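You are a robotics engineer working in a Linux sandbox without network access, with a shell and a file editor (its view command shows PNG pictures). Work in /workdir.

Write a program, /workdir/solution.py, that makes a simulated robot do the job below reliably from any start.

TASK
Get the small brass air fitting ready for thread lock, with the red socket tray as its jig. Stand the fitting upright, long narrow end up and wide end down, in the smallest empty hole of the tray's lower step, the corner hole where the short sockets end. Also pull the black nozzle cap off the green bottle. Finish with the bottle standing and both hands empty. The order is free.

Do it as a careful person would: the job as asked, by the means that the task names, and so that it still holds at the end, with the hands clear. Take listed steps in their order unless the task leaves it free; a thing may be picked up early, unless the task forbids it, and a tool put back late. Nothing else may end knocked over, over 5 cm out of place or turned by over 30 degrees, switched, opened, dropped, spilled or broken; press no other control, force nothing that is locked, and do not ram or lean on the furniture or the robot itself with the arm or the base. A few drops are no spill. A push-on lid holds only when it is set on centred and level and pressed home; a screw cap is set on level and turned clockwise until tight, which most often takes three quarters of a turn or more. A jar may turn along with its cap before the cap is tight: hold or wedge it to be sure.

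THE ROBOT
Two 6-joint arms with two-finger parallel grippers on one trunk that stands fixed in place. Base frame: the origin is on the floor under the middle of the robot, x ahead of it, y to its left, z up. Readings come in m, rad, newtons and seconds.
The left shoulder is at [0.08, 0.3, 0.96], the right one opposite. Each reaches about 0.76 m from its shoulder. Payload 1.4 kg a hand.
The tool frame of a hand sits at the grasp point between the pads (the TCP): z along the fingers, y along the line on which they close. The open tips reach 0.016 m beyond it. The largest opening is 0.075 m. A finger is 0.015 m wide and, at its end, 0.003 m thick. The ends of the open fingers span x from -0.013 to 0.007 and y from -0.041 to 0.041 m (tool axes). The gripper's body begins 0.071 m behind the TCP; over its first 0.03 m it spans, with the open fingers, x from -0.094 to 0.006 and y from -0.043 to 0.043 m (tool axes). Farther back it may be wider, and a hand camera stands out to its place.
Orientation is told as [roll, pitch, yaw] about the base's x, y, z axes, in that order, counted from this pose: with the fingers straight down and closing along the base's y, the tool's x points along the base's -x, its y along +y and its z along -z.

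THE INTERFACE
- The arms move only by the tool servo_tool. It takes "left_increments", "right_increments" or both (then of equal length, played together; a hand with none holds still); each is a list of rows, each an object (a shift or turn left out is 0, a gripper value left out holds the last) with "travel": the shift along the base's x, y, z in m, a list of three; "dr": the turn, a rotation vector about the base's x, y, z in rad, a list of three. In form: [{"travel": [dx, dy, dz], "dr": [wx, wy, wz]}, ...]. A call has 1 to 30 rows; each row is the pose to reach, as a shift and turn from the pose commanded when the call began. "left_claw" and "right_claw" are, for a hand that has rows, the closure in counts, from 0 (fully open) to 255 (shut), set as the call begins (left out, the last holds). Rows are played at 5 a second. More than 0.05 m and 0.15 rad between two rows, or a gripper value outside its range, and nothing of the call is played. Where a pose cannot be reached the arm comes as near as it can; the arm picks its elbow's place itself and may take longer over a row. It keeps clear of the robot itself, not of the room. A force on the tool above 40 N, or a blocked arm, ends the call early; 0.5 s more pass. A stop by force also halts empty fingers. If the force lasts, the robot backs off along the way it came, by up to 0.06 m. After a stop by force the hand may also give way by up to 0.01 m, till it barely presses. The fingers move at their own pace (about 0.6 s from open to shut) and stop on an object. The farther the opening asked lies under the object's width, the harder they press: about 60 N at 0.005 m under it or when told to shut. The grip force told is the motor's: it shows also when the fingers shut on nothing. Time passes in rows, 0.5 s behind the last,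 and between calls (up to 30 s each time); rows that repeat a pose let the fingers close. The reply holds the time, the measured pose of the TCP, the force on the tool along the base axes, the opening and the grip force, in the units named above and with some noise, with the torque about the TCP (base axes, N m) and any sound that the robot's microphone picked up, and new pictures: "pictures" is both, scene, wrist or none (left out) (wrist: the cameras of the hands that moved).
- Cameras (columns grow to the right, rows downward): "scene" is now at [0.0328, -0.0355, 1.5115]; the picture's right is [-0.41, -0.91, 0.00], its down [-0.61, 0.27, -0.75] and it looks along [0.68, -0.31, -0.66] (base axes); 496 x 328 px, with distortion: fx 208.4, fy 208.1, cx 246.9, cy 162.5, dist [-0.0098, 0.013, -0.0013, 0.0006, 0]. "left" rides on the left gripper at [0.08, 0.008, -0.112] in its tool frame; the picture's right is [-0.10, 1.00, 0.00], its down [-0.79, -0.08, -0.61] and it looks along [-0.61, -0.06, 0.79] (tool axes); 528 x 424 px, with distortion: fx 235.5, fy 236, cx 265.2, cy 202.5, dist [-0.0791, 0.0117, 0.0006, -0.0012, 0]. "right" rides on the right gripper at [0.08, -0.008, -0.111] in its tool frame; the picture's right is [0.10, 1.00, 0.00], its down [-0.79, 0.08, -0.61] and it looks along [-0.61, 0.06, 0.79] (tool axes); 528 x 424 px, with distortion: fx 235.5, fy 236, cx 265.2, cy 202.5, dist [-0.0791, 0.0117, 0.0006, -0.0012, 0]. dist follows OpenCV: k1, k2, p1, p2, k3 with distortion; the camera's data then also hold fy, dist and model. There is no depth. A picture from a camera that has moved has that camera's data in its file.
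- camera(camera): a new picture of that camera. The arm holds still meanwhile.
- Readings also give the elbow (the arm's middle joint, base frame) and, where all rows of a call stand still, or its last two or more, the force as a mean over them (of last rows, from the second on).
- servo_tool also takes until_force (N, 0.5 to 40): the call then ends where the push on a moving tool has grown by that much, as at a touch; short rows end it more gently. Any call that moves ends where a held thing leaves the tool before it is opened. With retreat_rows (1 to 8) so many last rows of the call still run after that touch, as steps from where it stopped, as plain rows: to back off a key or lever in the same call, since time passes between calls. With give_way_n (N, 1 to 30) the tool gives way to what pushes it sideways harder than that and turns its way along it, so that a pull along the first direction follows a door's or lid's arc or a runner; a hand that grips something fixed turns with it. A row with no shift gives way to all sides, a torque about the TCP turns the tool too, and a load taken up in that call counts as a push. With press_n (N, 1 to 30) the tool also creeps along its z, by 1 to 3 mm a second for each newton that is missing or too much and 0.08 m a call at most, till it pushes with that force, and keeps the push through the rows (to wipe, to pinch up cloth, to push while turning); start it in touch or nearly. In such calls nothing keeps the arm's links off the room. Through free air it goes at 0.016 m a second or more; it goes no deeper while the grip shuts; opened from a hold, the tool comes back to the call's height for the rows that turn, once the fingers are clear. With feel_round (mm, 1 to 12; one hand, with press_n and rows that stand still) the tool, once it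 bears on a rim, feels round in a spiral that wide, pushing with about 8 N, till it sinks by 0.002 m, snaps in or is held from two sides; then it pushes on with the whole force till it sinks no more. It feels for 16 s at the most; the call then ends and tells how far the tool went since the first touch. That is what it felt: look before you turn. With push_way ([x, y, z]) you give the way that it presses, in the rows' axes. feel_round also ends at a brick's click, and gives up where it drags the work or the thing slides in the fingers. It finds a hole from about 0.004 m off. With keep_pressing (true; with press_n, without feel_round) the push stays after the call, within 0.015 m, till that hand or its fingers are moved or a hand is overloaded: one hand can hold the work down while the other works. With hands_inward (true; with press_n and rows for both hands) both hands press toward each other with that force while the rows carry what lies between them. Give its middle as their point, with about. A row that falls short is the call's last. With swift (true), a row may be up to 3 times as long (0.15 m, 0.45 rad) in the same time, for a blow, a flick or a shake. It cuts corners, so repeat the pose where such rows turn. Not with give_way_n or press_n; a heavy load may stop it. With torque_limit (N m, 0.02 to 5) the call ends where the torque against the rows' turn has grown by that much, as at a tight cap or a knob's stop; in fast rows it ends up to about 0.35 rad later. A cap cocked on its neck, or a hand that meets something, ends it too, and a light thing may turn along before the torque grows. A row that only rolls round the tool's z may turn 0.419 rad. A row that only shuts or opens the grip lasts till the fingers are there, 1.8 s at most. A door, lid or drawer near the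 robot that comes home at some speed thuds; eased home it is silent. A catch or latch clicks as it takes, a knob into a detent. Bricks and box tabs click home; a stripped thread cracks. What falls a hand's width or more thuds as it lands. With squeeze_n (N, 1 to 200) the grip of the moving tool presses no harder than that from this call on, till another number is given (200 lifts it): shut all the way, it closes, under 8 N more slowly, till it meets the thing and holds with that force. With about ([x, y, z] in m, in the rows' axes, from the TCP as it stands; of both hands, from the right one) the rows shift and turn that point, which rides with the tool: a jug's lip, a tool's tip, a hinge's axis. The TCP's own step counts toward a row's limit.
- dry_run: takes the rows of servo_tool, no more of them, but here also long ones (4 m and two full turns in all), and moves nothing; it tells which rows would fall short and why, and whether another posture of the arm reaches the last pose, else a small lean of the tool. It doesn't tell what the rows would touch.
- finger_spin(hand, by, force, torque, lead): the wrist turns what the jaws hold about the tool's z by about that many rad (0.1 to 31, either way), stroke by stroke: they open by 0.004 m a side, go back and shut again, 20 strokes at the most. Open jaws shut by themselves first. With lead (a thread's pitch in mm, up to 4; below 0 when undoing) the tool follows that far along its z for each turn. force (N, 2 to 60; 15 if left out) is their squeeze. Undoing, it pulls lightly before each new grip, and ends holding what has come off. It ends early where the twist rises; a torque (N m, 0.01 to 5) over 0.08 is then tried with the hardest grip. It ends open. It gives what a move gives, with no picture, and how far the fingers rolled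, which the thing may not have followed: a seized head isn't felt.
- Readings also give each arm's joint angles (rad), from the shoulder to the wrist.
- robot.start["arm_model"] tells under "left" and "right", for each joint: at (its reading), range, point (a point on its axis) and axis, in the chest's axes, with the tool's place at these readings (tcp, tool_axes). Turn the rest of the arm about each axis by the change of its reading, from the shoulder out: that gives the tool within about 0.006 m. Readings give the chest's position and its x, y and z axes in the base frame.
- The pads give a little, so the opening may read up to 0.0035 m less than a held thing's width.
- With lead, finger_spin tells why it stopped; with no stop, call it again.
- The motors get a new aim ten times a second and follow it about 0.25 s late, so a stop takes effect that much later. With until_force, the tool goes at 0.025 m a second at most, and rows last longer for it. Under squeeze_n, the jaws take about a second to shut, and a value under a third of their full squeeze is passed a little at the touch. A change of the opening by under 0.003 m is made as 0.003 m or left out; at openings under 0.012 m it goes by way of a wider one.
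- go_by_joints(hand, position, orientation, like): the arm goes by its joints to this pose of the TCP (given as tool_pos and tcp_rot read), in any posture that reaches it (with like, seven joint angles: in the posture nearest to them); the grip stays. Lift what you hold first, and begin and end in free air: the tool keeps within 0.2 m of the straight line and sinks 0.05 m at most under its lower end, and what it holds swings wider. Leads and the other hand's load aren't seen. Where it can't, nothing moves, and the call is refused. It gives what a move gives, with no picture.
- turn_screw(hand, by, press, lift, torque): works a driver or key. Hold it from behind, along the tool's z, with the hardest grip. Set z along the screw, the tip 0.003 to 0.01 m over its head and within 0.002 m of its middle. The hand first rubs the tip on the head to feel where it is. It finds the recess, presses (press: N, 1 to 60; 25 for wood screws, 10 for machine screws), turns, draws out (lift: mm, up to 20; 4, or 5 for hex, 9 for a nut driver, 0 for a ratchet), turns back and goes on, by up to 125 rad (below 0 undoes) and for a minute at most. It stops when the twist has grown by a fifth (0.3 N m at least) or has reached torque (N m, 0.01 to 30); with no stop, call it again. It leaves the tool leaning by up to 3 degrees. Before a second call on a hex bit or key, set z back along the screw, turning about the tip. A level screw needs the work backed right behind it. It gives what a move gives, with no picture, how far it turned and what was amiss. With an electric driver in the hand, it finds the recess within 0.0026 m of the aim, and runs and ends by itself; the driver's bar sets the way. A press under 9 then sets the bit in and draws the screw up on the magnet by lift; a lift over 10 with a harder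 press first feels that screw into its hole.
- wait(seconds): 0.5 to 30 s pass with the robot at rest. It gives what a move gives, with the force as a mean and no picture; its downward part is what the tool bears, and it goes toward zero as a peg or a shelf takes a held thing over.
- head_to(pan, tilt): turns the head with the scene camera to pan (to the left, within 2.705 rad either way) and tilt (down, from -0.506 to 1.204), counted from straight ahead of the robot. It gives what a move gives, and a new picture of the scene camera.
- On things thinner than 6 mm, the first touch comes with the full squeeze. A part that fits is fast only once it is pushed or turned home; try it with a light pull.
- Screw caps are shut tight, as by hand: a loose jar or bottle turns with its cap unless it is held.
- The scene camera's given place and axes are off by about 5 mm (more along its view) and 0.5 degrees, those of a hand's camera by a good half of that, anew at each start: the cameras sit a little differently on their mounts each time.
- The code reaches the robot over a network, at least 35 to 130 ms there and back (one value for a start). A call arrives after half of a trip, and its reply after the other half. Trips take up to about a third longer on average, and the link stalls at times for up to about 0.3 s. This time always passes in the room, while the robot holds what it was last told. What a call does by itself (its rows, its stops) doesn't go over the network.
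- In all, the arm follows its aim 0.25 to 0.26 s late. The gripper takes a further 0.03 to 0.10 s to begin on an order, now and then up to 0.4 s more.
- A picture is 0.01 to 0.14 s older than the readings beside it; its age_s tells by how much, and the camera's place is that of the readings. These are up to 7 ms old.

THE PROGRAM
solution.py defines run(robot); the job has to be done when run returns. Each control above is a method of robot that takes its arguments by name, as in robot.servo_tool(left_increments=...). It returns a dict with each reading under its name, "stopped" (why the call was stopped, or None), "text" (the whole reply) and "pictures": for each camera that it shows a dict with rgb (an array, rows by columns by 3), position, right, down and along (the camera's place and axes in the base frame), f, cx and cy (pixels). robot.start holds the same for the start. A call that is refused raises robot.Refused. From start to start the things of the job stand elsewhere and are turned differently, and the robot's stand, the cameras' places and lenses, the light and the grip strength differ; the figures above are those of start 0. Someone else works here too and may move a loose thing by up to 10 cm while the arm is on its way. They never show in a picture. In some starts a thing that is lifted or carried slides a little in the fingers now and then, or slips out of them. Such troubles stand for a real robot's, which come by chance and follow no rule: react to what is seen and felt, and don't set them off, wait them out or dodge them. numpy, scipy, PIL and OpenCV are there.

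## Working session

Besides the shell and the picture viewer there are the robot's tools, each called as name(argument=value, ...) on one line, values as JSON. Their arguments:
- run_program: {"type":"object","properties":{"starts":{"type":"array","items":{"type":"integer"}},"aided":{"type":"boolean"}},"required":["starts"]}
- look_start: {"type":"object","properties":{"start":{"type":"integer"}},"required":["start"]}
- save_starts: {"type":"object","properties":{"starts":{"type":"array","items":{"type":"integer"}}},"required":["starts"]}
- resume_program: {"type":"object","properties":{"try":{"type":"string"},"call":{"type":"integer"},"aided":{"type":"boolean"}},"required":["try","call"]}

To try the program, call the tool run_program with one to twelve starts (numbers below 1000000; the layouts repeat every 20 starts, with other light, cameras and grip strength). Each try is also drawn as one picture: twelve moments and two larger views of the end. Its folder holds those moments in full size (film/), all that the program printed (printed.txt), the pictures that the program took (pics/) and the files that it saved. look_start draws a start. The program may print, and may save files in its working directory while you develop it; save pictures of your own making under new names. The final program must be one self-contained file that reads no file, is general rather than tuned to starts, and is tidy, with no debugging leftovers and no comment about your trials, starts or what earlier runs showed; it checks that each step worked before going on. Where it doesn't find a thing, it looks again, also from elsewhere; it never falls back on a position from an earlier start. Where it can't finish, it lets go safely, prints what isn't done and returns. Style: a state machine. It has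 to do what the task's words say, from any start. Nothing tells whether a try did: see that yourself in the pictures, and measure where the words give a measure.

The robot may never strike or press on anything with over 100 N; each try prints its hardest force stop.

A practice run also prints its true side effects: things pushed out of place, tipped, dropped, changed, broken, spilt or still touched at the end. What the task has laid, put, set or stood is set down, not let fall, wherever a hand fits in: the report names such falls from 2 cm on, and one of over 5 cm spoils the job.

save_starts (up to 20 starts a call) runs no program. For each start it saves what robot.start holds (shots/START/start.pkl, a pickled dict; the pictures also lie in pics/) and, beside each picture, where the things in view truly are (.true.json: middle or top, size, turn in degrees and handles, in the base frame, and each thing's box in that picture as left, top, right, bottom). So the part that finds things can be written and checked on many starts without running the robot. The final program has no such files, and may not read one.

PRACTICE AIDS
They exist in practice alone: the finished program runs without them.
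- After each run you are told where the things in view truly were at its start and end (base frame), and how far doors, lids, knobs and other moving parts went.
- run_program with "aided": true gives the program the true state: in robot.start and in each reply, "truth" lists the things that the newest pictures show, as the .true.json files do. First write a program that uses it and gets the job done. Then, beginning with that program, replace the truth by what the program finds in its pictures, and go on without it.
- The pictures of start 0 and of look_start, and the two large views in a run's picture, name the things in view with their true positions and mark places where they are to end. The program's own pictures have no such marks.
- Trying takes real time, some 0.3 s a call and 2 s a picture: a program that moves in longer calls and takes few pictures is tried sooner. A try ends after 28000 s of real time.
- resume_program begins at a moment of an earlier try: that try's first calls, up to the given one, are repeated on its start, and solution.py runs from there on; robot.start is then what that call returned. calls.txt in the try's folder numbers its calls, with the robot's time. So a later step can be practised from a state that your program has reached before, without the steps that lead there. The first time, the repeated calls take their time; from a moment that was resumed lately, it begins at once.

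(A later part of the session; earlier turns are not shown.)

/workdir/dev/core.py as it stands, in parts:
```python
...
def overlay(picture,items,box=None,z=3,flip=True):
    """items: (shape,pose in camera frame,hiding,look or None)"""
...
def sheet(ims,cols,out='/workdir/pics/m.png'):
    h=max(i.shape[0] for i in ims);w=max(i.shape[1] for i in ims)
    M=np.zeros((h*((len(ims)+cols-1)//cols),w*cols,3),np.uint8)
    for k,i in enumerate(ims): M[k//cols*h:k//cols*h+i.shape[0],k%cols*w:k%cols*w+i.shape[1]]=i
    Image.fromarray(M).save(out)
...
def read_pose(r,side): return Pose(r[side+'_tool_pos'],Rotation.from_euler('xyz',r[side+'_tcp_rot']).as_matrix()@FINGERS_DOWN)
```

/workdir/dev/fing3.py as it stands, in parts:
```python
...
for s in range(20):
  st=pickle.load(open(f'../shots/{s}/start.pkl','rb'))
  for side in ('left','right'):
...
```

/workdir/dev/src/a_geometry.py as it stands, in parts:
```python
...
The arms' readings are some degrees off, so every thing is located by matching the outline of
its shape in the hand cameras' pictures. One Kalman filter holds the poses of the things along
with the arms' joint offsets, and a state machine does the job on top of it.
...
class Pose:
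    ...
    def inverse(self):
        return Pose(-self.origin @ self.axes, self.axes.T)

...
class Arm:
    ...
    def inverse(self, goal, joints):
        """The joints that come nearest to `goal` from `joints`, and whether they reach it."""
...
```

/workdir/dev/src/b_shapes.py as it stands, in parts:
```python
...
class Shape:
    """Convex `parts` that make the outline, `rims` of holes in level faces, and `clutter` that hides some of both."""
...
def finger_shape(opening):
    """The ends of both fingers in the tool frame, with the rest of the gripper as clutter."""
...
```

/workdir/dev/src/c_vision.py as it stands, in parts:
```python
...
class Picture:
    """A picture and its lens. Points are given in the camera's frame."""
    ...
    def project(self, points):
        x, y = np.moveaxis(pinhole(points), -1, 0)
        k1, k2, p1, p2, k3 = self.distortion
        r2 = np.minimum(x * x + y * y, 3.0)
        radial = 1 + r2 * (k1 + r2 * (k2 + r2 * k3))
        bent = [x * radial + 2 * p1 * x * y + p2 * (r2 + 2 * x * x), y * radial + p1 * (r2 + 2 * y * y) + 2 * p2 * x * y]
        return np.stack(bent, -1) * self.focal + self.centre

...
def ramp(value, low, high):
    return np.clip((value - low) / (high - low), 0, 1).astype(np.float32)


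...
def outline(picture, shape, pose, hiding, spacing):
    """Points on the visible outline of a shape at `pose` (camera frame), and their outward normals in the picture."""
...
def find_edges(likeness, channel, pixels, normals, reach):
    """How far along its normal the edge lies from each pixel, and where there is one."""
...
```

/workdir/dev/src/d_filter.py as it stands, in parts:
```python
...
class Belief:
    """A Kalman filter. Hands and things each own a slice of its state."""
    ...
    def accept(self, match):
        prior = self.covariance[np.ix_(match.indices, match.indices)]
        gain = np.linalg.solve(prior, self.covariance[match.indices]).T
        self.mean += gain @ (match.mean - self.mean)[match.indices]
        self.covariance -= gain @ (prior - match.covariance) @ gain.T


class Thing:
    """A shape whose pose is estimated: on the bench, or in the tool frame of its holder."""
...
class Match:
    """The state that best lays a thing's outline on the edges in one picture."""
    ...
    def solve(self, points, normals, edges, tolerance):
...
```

View /workdir/pics/m.png

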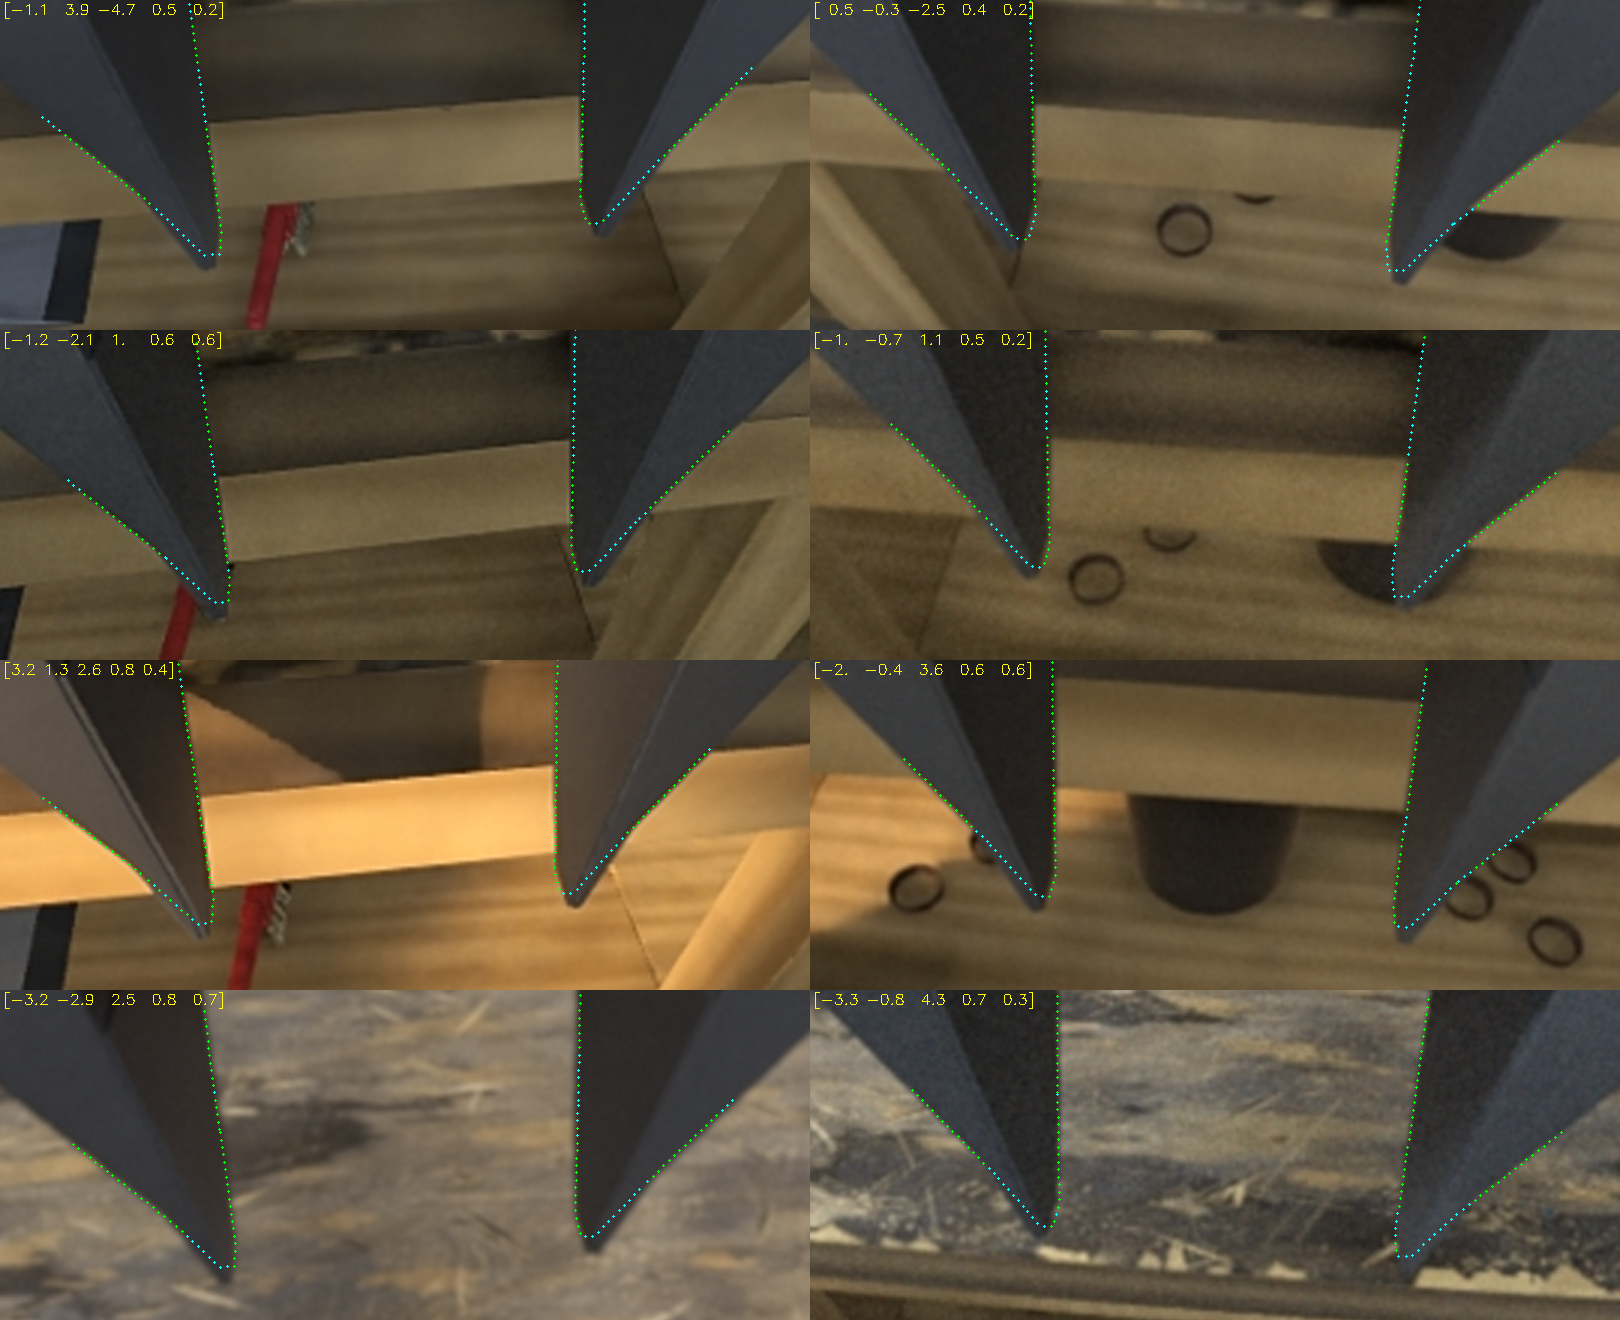

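```bash
cd /workdir/dev; ls . src ../runs; cat > fing4.py <<'EOF'
from core import *
from scipy.optimize import least_squares
class Cam:
    indices=np.zeros(0,int)
    def eye_for(s,mean,pic): return pic.read_pose
def shape(z):
    def pair(*c):
        c=np.array(c)*MM+[0,0.0375,0]; return [c,c*[1,-1,1]]
    a,b,c,d,e,f,g,h,i=z
    tip=[(a,0,16),(b,0,16),(a,c,16),(b,c,16)]
    knee=[(d,0,e),(6,0,e),(d,3,e),(6,f,e)]
    root=[(g,0,-30),(6,0,-30),(g,3,-30),(6,h,-30)]
    return Shape(pair(*tip,*knee)+pair(*knee,*root),clutter=finger_shape(0.075).clutter)
data=[]
for s in range(20):
  st=pickle.load(open(f'../shots/{s}/start.pkl','rb'))
  for side in ('left','right'): data.append((Picture(st['pictures'][side]),read_pose(st,side)))
def look(rgb):
    r,g,b=cv2.split(rgb); return ramp(r,150,90),-r
z=np.array([-3,6,3,-17,-5,7.5,-34,17.5,0.])
T=np.zeros((len(data),3))
for it in range(5):
    sh=shape(z); E=[];R=[]
    for k,(pic,p) in enumerate(data):
        b=Belief(); f=Thing(b,sh,look,2); f.put(p,[4*MM]*3,[0,0,0])
        m=Match(Cam(),pic,f,reaches=(9,7,5,4,3,2,2)); b.accept(m)
        pose=pic.read_pose.inverse()*f.pose
        P,N=outline(pic,sh,pose,[],2); px=pic.project(P); off,ok=find_edges(*look(pic.rgb),px,N,3)
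        # nearest model edge for each sample, as weights on the vertices
        Pl=pose.inverse()(P[ok]); V=np.vstack(sh.parts); W=np.zeros((len(Pl),len(V)))
        pairs=[(i+8*g,j+8*g) for g in range(4) for i in range(8) for j in range(i)]
        A=V[[a for a,_ in pairs]];B=V[[b_ for _,b_ in pairs]]
        t=np.clip(((Pl[:,None]-A)*(B-A)).sum(2)/((B-A)**2).sum(1),0,1)
        j=np.linalg.norm(A+t[...,None]*(B-A)-Pl[:,None],axis=2).argmin(1)
        for n,jj in enumerate(j): W[n,pairs[jj][0]]+=1-t[n,jj]; W[n,pairs[jj][1]]+=t[n,jj]
        E.append((W,N[ok],(px+N*off[:,None])[ok])); T[k]=b.mean[:3]@p.axes*1e3; R.append(np.r_[b.mean[:3]@pic.read_pose.axes*1e3,m.support,m.blur])
    R=np.array(R); print(z.round(2),R.mean(0).round(2),R.std(0).round(2))
    def res(x):
        V=np.vstack(shape(x[:9]).parts); t=x[9:].reshape(-1,3)
        r=[((pic.project((pic.read_pose.inverse()*p)(W@V+tt*MM))-q)*N).sum(1)+0.3 for (pic,p),(W,N,q),tt in zip(data,E,t)]
        return np.concatenate(r+[t.ravel()/2.5*0.4,(x[:9]-[-3,6,3,-17,-5,7.5,-34,17.5,0])/5])
    x=np.r_[z,T.ravel()]
    for _ in range(3):
        r=res(x);J=np.array([(res(x+1e-4*e)-r)/1e-4 for e in np.eye(len(x))]).T; w=1/(1+(r/0.7)**2); w[-129:]=1
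        x=x-np.linalg.solve(J.T@(J*w[:,None]),J.T@(w*r))
    z=x[:9]
print(z.round(2))
ims=[]
for pic,p in data[4:8]:
    b=Belief(); f=Thing(b,shape(z),look,2); f.put(p,[4*MM]*3,[0,0,0]); m=Match(Cam(),pic,f,reaches=(9,7,5,4,3,2,2)); b.accept(m)
    ims.append(overlay(pic,[(f.shape,pic.read_pose.inverse()*f.pose,[],look)],(130,150,400,260),3))
sheet(ims,2)
EOF
python3 fing4.py
```

```text
.:
ba.py
base.py
cam.py
core.py
ex1.py
ex2.py
ex3.py
ex4.py
ex5.py
fing.py
fing2.py
fing3.py
hand.py
jfit.py
lib.py
meta.pkl
mont.py
plot.py
prof.py
sil_003_start10_right.npy
sil_006_start3_left.npy
sil_006_start3_right.npy
src
tc.pkl
tc2.pkl
tc3.pkl
tc4.pkl
tc5.pkl
traycal.py
traycal2.py
traycal3.py
traycal4.py

../runs:
002_start1
003_start10
004_start10
004_start2
005_start10
005_start2
006_start3

src:
a_geometry.py
b_shapes.py
c_vision.py
d_filter.py
[ -3.    6.    3.  -17.   -5.    7.5 -34.   17.5   0. ] [-0.76  1.99 -0.76  0.72  0.8 ] [1.99 2.15 2.74 0.13 0.21]
[ -5.54   5.01   2.78 -26.46 -10.94   6.85 -37.97  14.8    0.  ] [-0.76 -0.16 -1.82  0.73  0.18] [1.95 1.89 2.8  0.12 0.21]
[ -5.95   5.44   2.5  -26.45 -10.89   6.85 -37.59  14.86   0.  ] [-0.75 -0.03 -1.99  0.74  0.19] [1.95 1.91 2.82 0.12 0.21]
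[ -6.02   5.53   2.44 -26.49 -10.92   6.87 -37.6   14.88   0.  ] [-0.76 -0.02 -2.01  0.74  0.19] [1.95 1.89 2.83 0.12 0.21]
[ -6.04   5.56   2.42 -26.47 -10.92   6.89 -37.57  14.89   0.  ] [-0.76  0.   -2.01  0.73  0.19] [1.95 1.89 2.82 0.12 0.21]
[ -6.     5.6    2.43 -26.38 -10.85   6.9  -37.58  14.94   0.  ]
```

View /workdir/pics/m.png

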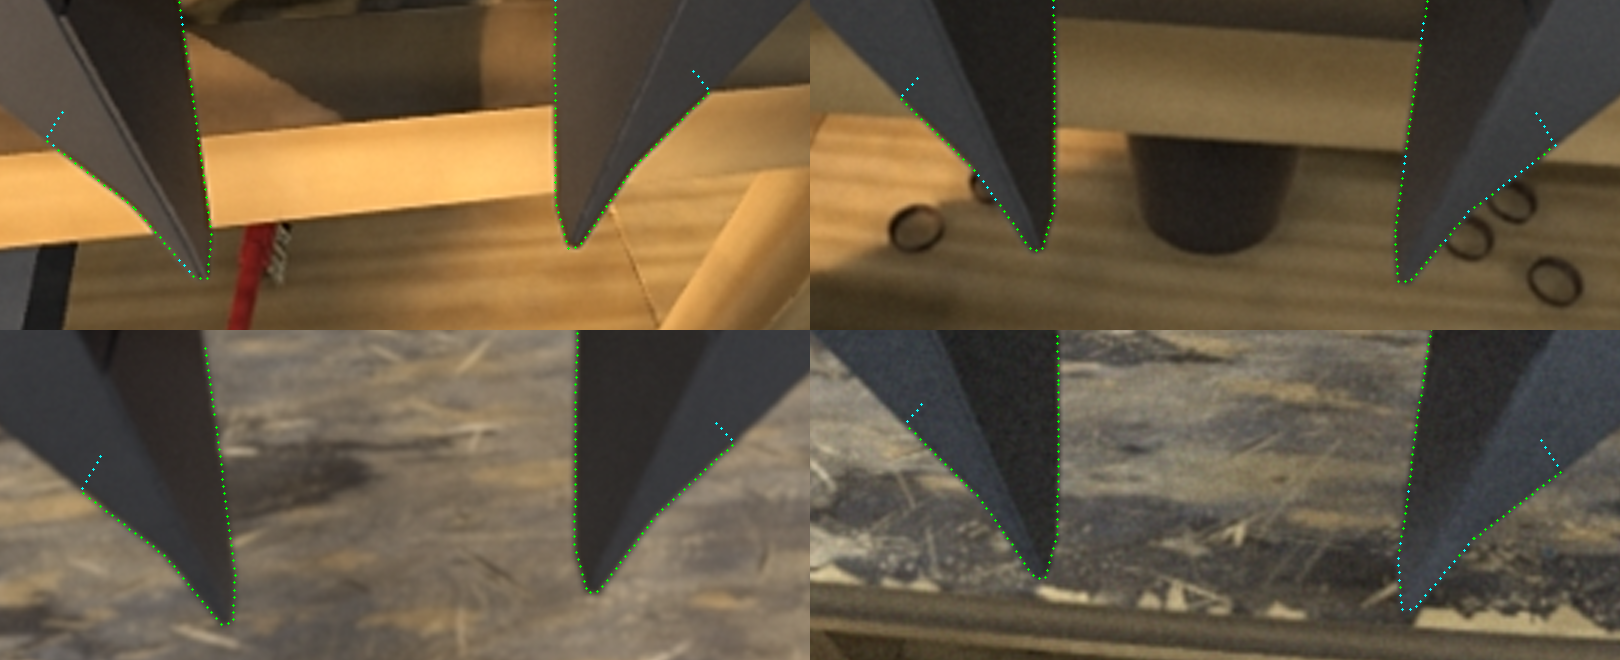

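```bash
cd /workdir; ls; ls dev dev/src runs; cat dev/src/a_geometry.py
```

```text
dev
pics
runs
shots
solution.py
start0
dev:
ba.py
base.py
cam.py
core.py
ex1.py
ex2.py
ex3.py
ex4.py
ex5.py
fing.py
fing2.py
fing3.py
fing4.py
hand.py
jfit.py
lib.py
meta.pkl
mont.py
plot.py
prof.py
sil_003_start10_right.npy
sil_006_start3_left.npy
sil_006_start3_right.npy
src
tc.pkl
tc2.pkl
tc3.pkl
tc4.pkl
tc5.pkl
traycal.py
traycal2.py
traycal3.py
traycal4.py

dev/src:
a_geometry.py
b_shapes.py
c_vision.py
d_filter.py

runs:
002_start1
003_start10
004_start10
004_start2
005_start10
005_start2
006_start3
"""Stand the brass air fitting in the red tray's corner hole and uncap the green bottle.

The arms' readings are some degrees off, so every thing is located by matching the outline of
its shape in the hand cameras' pictures. One Kalman filter holds the poses of the things along
with the arms' joint offsets, and a state machine does the job on top of it.
"""
import cv2
import numpy as np
from scipy import ndimage
from scipy.spatial.transform import Rotation

MM = 1e-3
DEG = np.pi / 180
BENCH_Z = 0.9
UP = np.array([0.0, 0.0, 1.0])
FINGERS_DOWN = np.diag([-1.0, 1.0, -1.0])
FULL_OPENING = 75 * MM


# ---------------------------------------------------------------- geometry

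def rotation(vector):
    return cv2.Rodrigues(np.asarray(vector, float))[0]


def rotation_vector(matrix):
    return Rotation.from_matrix(matrix).as_rotvec()


def orthonormal(matrix):
    u, _, vt = np.linalg.svd(np.asarray(matrix, float))
    return u @ vt


def unit(v):
    return v / (np.linalg.norm(v, axis=-1, keepdims=True) + 1e-12)


def heading(angle):
    return np.array([np.cos(angle), np.sin(angle), 0.0])


def wrapped(angle, period=2 * np.pi):
    return (angle + period / 2) % period - period / 2


def tool_axes(tilt, azimuth):
    """Jaws closing level, fingers leaning by `tilt` from straight down toward `azimuth`."""
    return rotation(azimuth * UP) @ rotation([0, -tilt, 0]) @ FINGERS_DOWN


class Pose:
    """A rigid transform: `a * b` chains two, `a(points)` maps points."""

    def __init__(self, origin=(0, 0, 0), axes=np.eye(3)):
        self.origin = np.array(origin, float)
        self.axes = axes

    def __call__(self, points):
        return np.asarray(points) @ self.axes.T + self.origin

    def __mul__(self, other):
        return Pose(self(other.origin), self.axes @ other.axes)

    def inverse(self):
        return Pose(-self.origin @ self.axes, self.axes.T)

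    def shifted(self, by):
        return Pose(self.origin + by, self.axes)

    def toward(self, other, share):
        turn = rotation_vector(other.axes @ self.axes.T)
        return Pose(self.origin + share * (other.origin - self.origin), rotation(share * turn) @ self.axes)


class Arm:
    """The kinematics of one arm, from the robot's own model of it."""

    JOINTS = [0, 1, 3, 4, 5, 6]
    STRAIGHTEST_ELBOW = 0.45
    RANGE_MARGIN = 0.06
    TURN_WEIGHT = 0.2

    def __init__(self, start, side):
        model = start["arm_model"][side]
        chest = np.array(start["chest position"])
        self.rest = np.array(model["at"])[self.JOINTS]
        self.low, self.high = np.array(model["range"])[self.JOINTS].T + [[self.RANGE_MARGIN], [-self.RANGE_MARGIN]]
        self.low[2] = self.STRAIGHTEST_ELBOW
        self.points = np.array(model["point"])[self.JOINTS] + chest
        self.directions = unit(np.array(model["axis"])[self.JOINTS])
        self.tool = Pose(np.array(model["tcp"]) + chest, orthonormal(np.array(model["tool_axes"]).T))

    def chain(self, joints):
        """The tool's pose, and a point on each joint's axis and that axis' direction."""
        moved, points, directions = Pose(), [], []
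        for point, direction, change in zip(self.points, self.directions, joints - self.rest):
            points.append(moved(point))
            directions.append(moved.axes @ direction)
            turn = rotation(direction * change)
            moved = moved * Pose(point - turn @ point, turn)
        return moved * self.tool, np.array(points), np.array(directions)

    def forward(self, joints):
        return self.chain(joints)[0]

    def inverse(self, goal, joints):
        """The joints that come nearest to `goal` from `joints`, and whether they reach it."""
        for _ in range(40):
            tool, points, directions = self.chain(joints)
            turn = cv2.Rodrigues(goal.axes @ tool.axes.T)[0].ravel()
            miss = np.r_[goal.origin - tool.origin, self.TURN_WEIGHT * turn]
            if np.linalg.norm(miss) < 0.01 * MM:
                break
            jacobian = np.r_[np.cross(directions, tool.origin - points).T, self.TURN_WEIGHT * directions.T]
            step = jacobian.T @ np.linalg.solve(jacobian @ jacobian.T + 1e-4 * np.eye(6), miss)
            joints = np.clip(joints + step * min(1, 0.4 / np.abs(step).max()), self.low, self.high)
        return joints, np.linalg.norm(miss) < 0.5 * MM

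    def azimuth_to(self, point):
        return np.arctan2(*(point - self.points[0])[1::-1])
```

```bash
cd /workdir/dev; cat src/b_shapes.py src/c_vision.py src/d_filter.py; cat core.py
```

```text
# ---------------------------------------------------------------- shapes

def ring(radius, z, centre=(0, 0), corners=20):
    angle = np.linspace(0, 2 * np.pi, corners, endpoint=False)
    return np.c_[centre[0] + radius * np.cos(angle), centre[1] + radius * np.sin(angle), np.full(corners, z)] * MM


def turned(*profile, **options):
    """The corners of a convex solid of revolution, from (radius, height) pairs in mm."""
    return np.vstack([ring(radius, z, **options) for radius, z in profile])


def slab(*profile):
    """The corners of a convex solid with rounded oblong sections, from (half length, half width, height) in mm."""
    angle = np.linspace(0, 2 * np.pi, 28, endpoint=False)
    x, y = (np.sign(v) * np.abs(v) ** 0.55 for v in (np.cos(angle), np.sin(angle)))
    return np.vstack([np.c_[a * x, b * y, np.full(len(angle), z)] for a, b, z in profile]) * MM


class Shape:
    """Convex `parts` that make the outline, `rims` of holes in level faces, and `clutter` that hides some of both."""

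    def __init__(self, parts, rims=(), clutter=()):
        self.parts, self.rims, self.clutter = list(parts), list(rims), list(clutter)
        self.corners = np.vstack(self.parts)
        self.middle = (self.corners.min(0) + self.corners.max(0)) / 2


def tray_shape():
    """Origin on the bench under the corner hole, x from the lower step to the upper, y along the rows."""
    def prism(near, far):
        return np.array([(x, -11.6, z) for x, z in near] + [(x, 351.4, z) for x, z in far]) * MM

    lower = prism([(-17.2, 4.0), (-17.2, 10.3), (-12.8, 15.3), (63.2, 15.3), (63.2, 4.0)],
                  [(-16.2, 4.5), (-16.2, 17.3), (-11.8, 22.3), (68.2, 22.3), (68.2, 4.5)])
    upper = prism([(15.3, 4.0), (15.3, 33.7), (17.7, 38.6), (63.2, 38.6), (63.2, 4.0)],
                  [(38.6, 4.5), (38.6, 26.3), (41.0, 31.2), (68.2, 31.2), (68.2, 4.5)])
    holes = [(0, 0, 9.25, 15.3), (5.6, 219.7, 14.2, 19.7), (8.1, 254.1, 16.8, 20.4), (9.0, 291.7, 17.7, 21.1),
             (11.9, 331.4, 18.4, 21.9), (38.3, 8.9, 18.35, 38.2), (39.1, 48.1, 17.6, 37.4),
             (40.2, 85.9, 16.3, 36.6), (42.8, 120.5, 14.0, 35.9)]
    short = [(0, 21, 8.5), (0, 42, 8.5), (0, 63, 8.5), (1, 84, 9.5), (3, 107, 10.5), (4, 131, 11.5),
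             (5, 159, 12.5), (5, 188, 13)]
    deep = [(45, 151, 13.5), (46, 179, 12.5), (47, 207, 11.5), (48, 232, 10.5), (50, 256, 9.5), (52, 278, 8.5),
            (53, 299, 8.5), (54, 320, 8)]
    sockets = [turned((r + 1, low), (r + 1, high), centre=(x, y), corners=10)
               for row, low, high in ((short, 16, 33), (deep, 33, 67)) for x, y, r in row]
    return Shape([lower, upper], [ring(r, z, (x, y), 28) for x, y, r, z in holes], sockets)


def finger_shape(opening):
    """The ends of both fingers in the tool frame, with the rest of the gripper as clutter."""
    def pair(*corners):
        corners = np.array(corners) * MM + [0, opening / 2, 0]
        return [corners, corners * [1, -1, 1]]

    tip = [(-3, 0, 16), (3, 0, 16), (-3, 3, 16), (3, 3, 16)]
    knee = [(-17, 0, -5), (5, 0, -5), (-17, 3, -5), (5, 7.5, -5)]
    root = [(-34, 0, -30), (5, 0, -30), (-34, 3, -30), (5, 17.5, -30)]
    base = [(-80, -1, -70), (8, -1, -70), (-80, 25, -70), (8, 30, -55), (-35, -2, -27), (7, 22, -27)]
    body = np.array([(x, y, z) for x in (-94, 8) for y in (-45, 45) for z in (-64, -80)]) * MM
    return Shape(pair(*tip, *knee) + pair(*knee, *root), clutter=pair(*base) + [body])


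TRAY = tray_shape()
HOLE_RIM_Z = 15.3 * MM
HOLE_FLOOR_Z = 4 * MM

FITTING = Shape([turned((7.5, 0), (7.5, 8.3), corners=6),
                 turned((4.5, 8), (4.5, 13), (3.5, 15.5)),
                 turned((3.5, 15), (4.5, 17.5), (4.9, 21), (4.6, 24.5), (3.9, 27))])
FITTING_GRIP = np.array([0, 0, 21]) * MM

BOTTLE_BODY = [slab((25, 12, 0), (27.5, 14.5, 4), (27.5, 14.5, 88), (24, 13.5, 96), (12, 10, 102)),
               turned((10, 101), (10, 106)), turned((12.3, 106), (12.3, 114.5))]
CAP = Shape([turned((11, 0), (11, 7), (7, 9.5)), turned((7.2, 8), (6.8, 20), (4, 22)), turned((4, 21), (2.1, 50))])
CAP_SEAT = np.array([0, 0, 114]) * MM
BOTTLE = Shape(BOTTLE_BODY + [part + CAP_SEAT for part in CAP.parts])


# ---------------------------------------------------------------- pictures

class Picture:
    """A picture and its lens. Points are given in the camera's frame."""

    def __init__(self, data):
        self.rgb = np.asarray(data["rgb"], np.float32)
        self.read_pose = Pose(data["position"], orthonormal(np.array([data["right"], data["down"], data["along"]]).T))
        self.focal = np.array([data["f"], data.get("fy", data["f"])])
        self.centre = np.array([data["cx"], data["cy"]])
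        self.distortion = data.get("dist", np.zeros(5))
        self.size = np.array(self.rgb.shape[1::-1])

    def project(self, points):
        x, y = np.moveaxis(pinhole(points), -1, 0)
        k1, k2, p1, p2, k3 = self.distortion
        r2 = np.minimum(x * x + y * y, 3.0)
        radial = 1 + r2 * (k1 + r2 * (k2 + r2 * k3))
        bent = [x * radial + 2 * p1 * x * y + p2 * (r2 + 2 * x * x), y * radial + p1 * (r2 + 2 * y * y) + 2 * p2 * x * y]
        return np.stack(bent, -1) * self.focal + self.centre

    def shows(self, points, border=3):
        pixels = self.project(points)
        ahead = np.linalg.norm(pinhole(points), axis=-1) < 1.7
        return ahead & (pixels >= border).all(-1) & (pixels < self.size - border).all(-1)


def pinhole(points):
    return points[..., :2] / np.maximum(points[..., 2:], 5 * MM)


def sampled(image, pixels):
    """The image's values at an array of (column, row) places."""
    flat = np.clip(pixels, -1e4, 1e4).reshape(-1, pixels.shape[-2], 2).astype(np.float32)
    values = cv2.remap(image, flat, None, cv2.INTER_LINEAR, borderMode=cv2.BORDER_REPLICATE)
    return values.reshape(pixels.shape[:-1] + image.shape[2:])


def ramp(value, low, high):
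    return np.clip((value - low) / (high - low), 0, 1).astype(np.float32)


def red_look(rgb):
    """Each look gives how much a pixel looks like its thing (0 to 1), and a channel that drops at the outline."""
    r, g, b = cv2.split(rgb)
    return ramp((r - np.maximum(g, b)) / (r + 15), 0.3, 0.5) * ramp((g - b) / (r + 15), 0.3, 0.15), r - g


def brass_look(rgb):
    r, g, b = cv2.split(rgb)
    return ramp((g - b) / (g + 15), 0.3, 0.5) * ramp(g / (r + 1), 0.55, 0.65) * ramp(g / (r + 1), 1.02, 0.94), g - 1.4 * b


def dark_look(rgb):
    brightness = rgb.max(2)
    return ramp(brightness, 130, 70), -brightness


def bottle_look(rgb):
    r, g, b = cv2.split(rgb)
    return ramp((g - r) / (g + r + 20), -0.05, 0.0), np.dstack([0.3 * (r + g + b) / 3, g - r, 0.5 * (g - b)])


def hull(points):
    """The indices of the points that make the outline, in one sense of turning."""
    return cv2.convexHull(pinhole(points).astype(np.float32), returnPoints=False).ravel()


def covered(points, solid, margin):
    """Whether the points are seen within a convex solid's outline, widened by `margin` (rad)."""
    corners = pinhole(solid[hull(solid)])
    along = unit(np.roll(corners, -1, 0) - corners)
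    offset = pinhole(points)[:, None] - corners
    return (offset[..., 0] * along[:, 1] - offset[..., 1] * along[:, 0] < margin).all(1)


def outline(picture, shape, pose, hiding, spacing):
    """Points on the visible outline of a shape at `pose` (camera frame), and their outward normals in the picture."""
    pixel = 1 / picture.focal[0]
    parts = [pose(part) for part in shape.parts]
    loops = [(part[hull(part)], 1, parts[:i] + parts[i + 1:]) for i, part in enumerate(parts)]
    loops += [(rim[hull(rim)], -1, []) for rim in map(pose, shape.rims) if rim[0] @ pose.axes[:, 2] < 0]
    points, tangents = [], []
    for loop, sense, others in loops:
        loop = np.vstack([loop, loop[:1]])
        reach = np.r_[0, np.cumsum(np.linalg.norm(np.diff(pinhole(loop), axis=0), axis=1))]
        marks = np.arange(0.5 * spacing * pixel, reach[-1], spacing * pixel)[:2000]
        side = np.searchsorted(reach, marks) - 1
        share = (marks - reach[side]) / (reach[side + 1] - reach[side])
        near, far = loop[side], loop[side + 1]
        share = share * near[:, 2] / (share * near[:, 2] + (1 - share) * far[:, 2])
        found = near + share[:, None] * (far - near)
        keep = picture.shows(found)
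        for other in others:
            keep &= ~covered(found, other, -0.05 * pixel)
        points.append(found[keep])
        tangents.append(sense * unit(far - near)[keep])
    points, tangents = np.vstack(points), np.vstack(tangents)
    keep = np.ones(len(points), bool)
    for solid in list(map(pose, shape.clutter)) + list(hiding):
        if picture.shows(solid, -100).any():
            keep &= ~covered(points, solid, 1.5 * pixel)
    points, tangents = points[keep], tangents[keep]
    along = unit(picture.project(points + 0.1 * MM * tangents) - picture.project(points))
    return points, along[:, ::-1] * [1, -1]


def find_edges(likeness, channel, pixels, normals, reach):
    """How far along its normal the edge lies from each pixel, and where there is one."""
    steps = np.arange(-reach - 1, reach + 1.01, 0.25)
    profile = sampled(channel, pixels[:, None] + normals[:, None] * steps[:, None])
    drop, steps = profile[:, :-8] - profile[:, 8:], steps[4:-4]
    if drop.ndim == 3:
        drop = np.linalg.norm(drop, axis=2)
    best = np.argmax(drop * np.exp(-0.5 * (steps / reach) ** 2), axis=1)
    peak = drop[np.arange(len(best)), best]
    weight = np.maximum(drop - 0.5 * peak[:, None], 0) * (np.abs(steps - steps[best][:, None]) < 1.6)
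    offset = (weight * steps).sum(1) / (weight.sum(1) + 1e-9)
    inside = sampled(likeness, pixels + normals * (offset[:, None] - 1.75))
    return offset, (peak > 12) & (inside > 0.3) & (best > 0) & (best < len(steps) - 1)


def silhouette(picture, solids):
    mask = np.zeros(picture.rgb.shape[:2], np.uint8)
    for solid in solids:
        loop = solid[hull(solid)]
        fine = np.linspace(loop, np.roll(loop, -1, 0), 6, endpoint=False, axis=1).reshape(-1, 3)
        cv2.fillPoly(mask, [np.int32(np.clip(picture.project(fine), -3000, 3000) * 16)], 1, shift=4)
    return mask.astype(np.float32)


def best_shift(picture, likeness, solids, hiding, reach):
    """The shift in pixels that lays the solids' silhouette best over the likeness."""
    mask = silhouette(picture, solids)
    surround = cv2.dilate(mask, np.ones((11, 11))) - mask
    template = mask - 0.7 * surround
    seen = (likeness - 0.3) * (1 - silhouette(picture, hiding))
    score = cv2.matchTemplate(np.pad(seen, reach), template, cv2.TM_CCORR)
    return np.array(np.unravel_index(score.argmax(), score.shape))[::-1] - reach


# ---------------------------------------------------------------- what is where

class Belief:
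    """A Kalman filter. Hands and things each own a slice of its state."""

    def __init__(self):
        self.mean = np.zeros(0)
        self.covariance = np.zeros((0, 0))

    def allot(self, spread):
        indices = np.arange(len(spread)) + len(self.mean)
        self.mean = np.pad(self.mean, (0, len(spread)))
        self.covariance = np.pad(self.covariance, (0, len(spread)))
        self.loosen(indices, spread)
        return indices

    def loosen(self, indices, spread):
        self.covariance[indices, indices] += np.square(spread) + 1e-14

    def reset(self, indices, spread):
        self.mean[indices] = 0
        self.covariance[indices] = self.covariance[:, indices] = 0
        self.loosen(indices, spread)

    def accept(self, match):
        prior = self.covariance[np.ix_(match.indices, match.indices)]
        gain = np.linalg.solve(prior, self.covariance[match.indices]).T
        self.mean += gain @ (match.mean - self.mean)[match.indices]
        self.covariance -= gain @ (prior - match.covariance) @ gain.T


class Thing:
    """A shape whose pose is estimated: on the bench, or in the tool frame of its holder."""

    def __init__(self, belief, shape, look, spacing):
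        self.belief, self.shape, self.look, self.spacing = belief, shape, look, spacing
        self.indices = belief.allot(np.zeros(6))
        self.anchor, self.holder = None, None

    def put(self, pose, shift_spread, turn_spread, holder=None):
        self.anchor, self.holder = pose, holder
        self.belief.reset(self.indices, np.r_[shift_spread, turn_spread])

    def stand(self, x, y, yaw, spread, yaw_spread):
        self.put(Pose([x, y, BENCH_Z], rotation(yaw * UP)), [spread, spread, 0], [0, 0, yaw_spread])

    def local_pose(self, mean):
        change = mean[self.indices]
        return Pose(self.anchor.origin + change[:3], rotation(change[3:]) @ self.anchor.axes)

    def pose_for(self, mean):
        return self.holder.pose_for(mean) * self.local_pose(mean) if self.holder else self.local_pose(mean)

    @property
    def pose(self):
        return self.pose_for(self.belief.mean)

    @property
    def yaw(self):
        return np.arctan2(*self.pose.axes[1::-1, 0])

    def solids(self):
        return [self.pose(part) for part in self.shape.parts + self.shape.clutter]


class Match:
    """The state that best lays a thing's outline on the edges in one picture."""

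    EDGE_NOISE = 1.0
    BLUR_SPREAD = 0.5

    def __init__(self, camera, picture, thing, hiding=(), search=0, reaches=(5, 4, 3, 2.5, 2, 2)):
        belief = thing.belief
        self.indices = np.r_[camera.indices, thing.indices]
        self.mean, self.blur = belief.mean.copy(), 0.0
        self.prior_mean = belief.mean[self.indices]
        self.prior = np.linalg.inv(belief.covariance[np.ix_(self.indices, self.indices)])
        self.relative = lambda mean: camera.eye_for(mean, picture).inverse() * thing.pose_for(mean)
        self.picture, self.support, self.count = picture, 0.0, 0
        eye = camera.eye_for(self.mean, picture).inverse()
        hiding = [eye(solid) for solid in hiding]
        likeness, channel = thing.look(picture.rgb)
        for reach in ([None] if search else []) + list(reaches):
            pose = self.relative(self.mean)
            points, normals = outline(picture, thing.shape, pose, hiding, thing.spacing)
            if len(points) < 10:
                self.support, self.count = 0.0, 0
                return
            pixels = picture.project(points)
            if reach is None:
                shift = best_shift(picture, likeness, map(pose, thing.shape.parts), hiding, search)
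                offset, found, reach = normals @ shift, np.ones(len(points), bool), 40
            else:
                offset, found = find_edges(likeness, channel, pixels, normals, reach)
            edges = pixels + normals * offset[:, None]
            miss = self.solve(pose.inverse()(points)[found], normals[found], edges[found], reach / 3)
            self.count = int((np.abs(miss) < 0.8).sum())
            self.support = self.count / len(points)

    def solve(self, points, normals, edges, tolerance):
        def misses(mean):
            return ((self.picture.project(self.relative(mean)(points)) - edges) * normals).sum(1)

        nudge = 1e-6
        start, first = self.mean[self.indices].copy(), misses(self.mean)
        slopes = [(misses(self.mean + nudge * row) - first) / nudge for row in np.eye(len(self.mean))[self.indices]]
        jacobian = np.c_[np.transpose(slopes), np.ones(len(points))]
        prior = np.pad(self.prior, (0, 1))
        prior[-1, -1] = self.BLUR_SPREAD ** -2
        pull = prior @ np.r_[self.prior_mean - start, 0]
        step = np.r_[np.zeros(len(start)), self.blur]
        for _ in range(5):
            weight = 1 / (1 + ((first + jacobian @ step) / tolerance) ** 2) / max(self.EDGE_NOISE, tolerance) ** 2
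            covariance = np.linalg.inv(prior + jacobian.T @ (weight[:, None] * jacobian))
            step = covariance @ (pull - jacobian.T @ (weight * first))
        self.mean[self.indices] = start + step[:-1]
        self.blur, self.covariance = step[-1], covariance[:-1, :-1]
        return first + jacobian @ step


import glob,pickle
for f in sorted(glob.glob('/workdir/dev/src/*.py')): exec(compile(open(f).read(),f,'exec'))
from PIL import Image
np.set_printoptions(precision=4,suppress=True,linewidth=170)
def overlay(picture,items,box=None,z=3,flip=True):
    """items: (shape,pose in camera frame,hiding,look or None)"""
    im=cv2.resize(np.uint8(picture.rgb),None,fx=z,fy=z,interpolation=cv2.INTER_CUBIC)
    for shape,pose,hiding,look in items:
        P,N=outline(picture,shape,pose,hiding,2.5)
        if not len(P): continue
        px=picture.project(P); ok=np.ones(len(P),bool)
        if look:
            off,ok=find_edges(*look(picture.rgb),px,N,2); ok&=np.abs(off)<1.1
        for p,o in zip(px,ok): cv2.circle(im,tuple(np.int32(((p+.5)*z-.5).round())),1,(0,255,0) if o else (0,255,255),-1)
    if box is not None:
        b=np.int32(np.array(box)*z); im=np.pad(im,((600,600),(600,600),(0,0)))[b[1]+600:b[3]+600,b[0]+600:b[2]+600]
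    return im[::-1,::-1].copy() if flip else im
def sheet(ims,cols,out='/workdir/pics/m.png'):
    h=max(i.shape[0] for i in ims);w=max(i.shape[1] for i in ims)
    M=np.zeros((h*((len(ims)+cols-1)//cols),w*cols,3),np.uint8)
    for k,i in enumerate(ims): M[k//cols*h:k//cols*h+i.shape[0],k%cols*w:k%cols*w+i.shape[1]]=i
    Image.fromarray(M).save(out)
def label(im,t): cv2.putText(im,t,(3,14),0,0.5,(255,255,0),1); return im
def truth(rep,name):
    for t in rep.get('truth',[]):
        if t['name']==name: return t
def read_pose(r,side): return Pose(r[side+'_tool_pos'],Rotation.from_euler('xyz',r[side+'_tcp_rot']).as_matrix()@FINGERS_DOWN)
```

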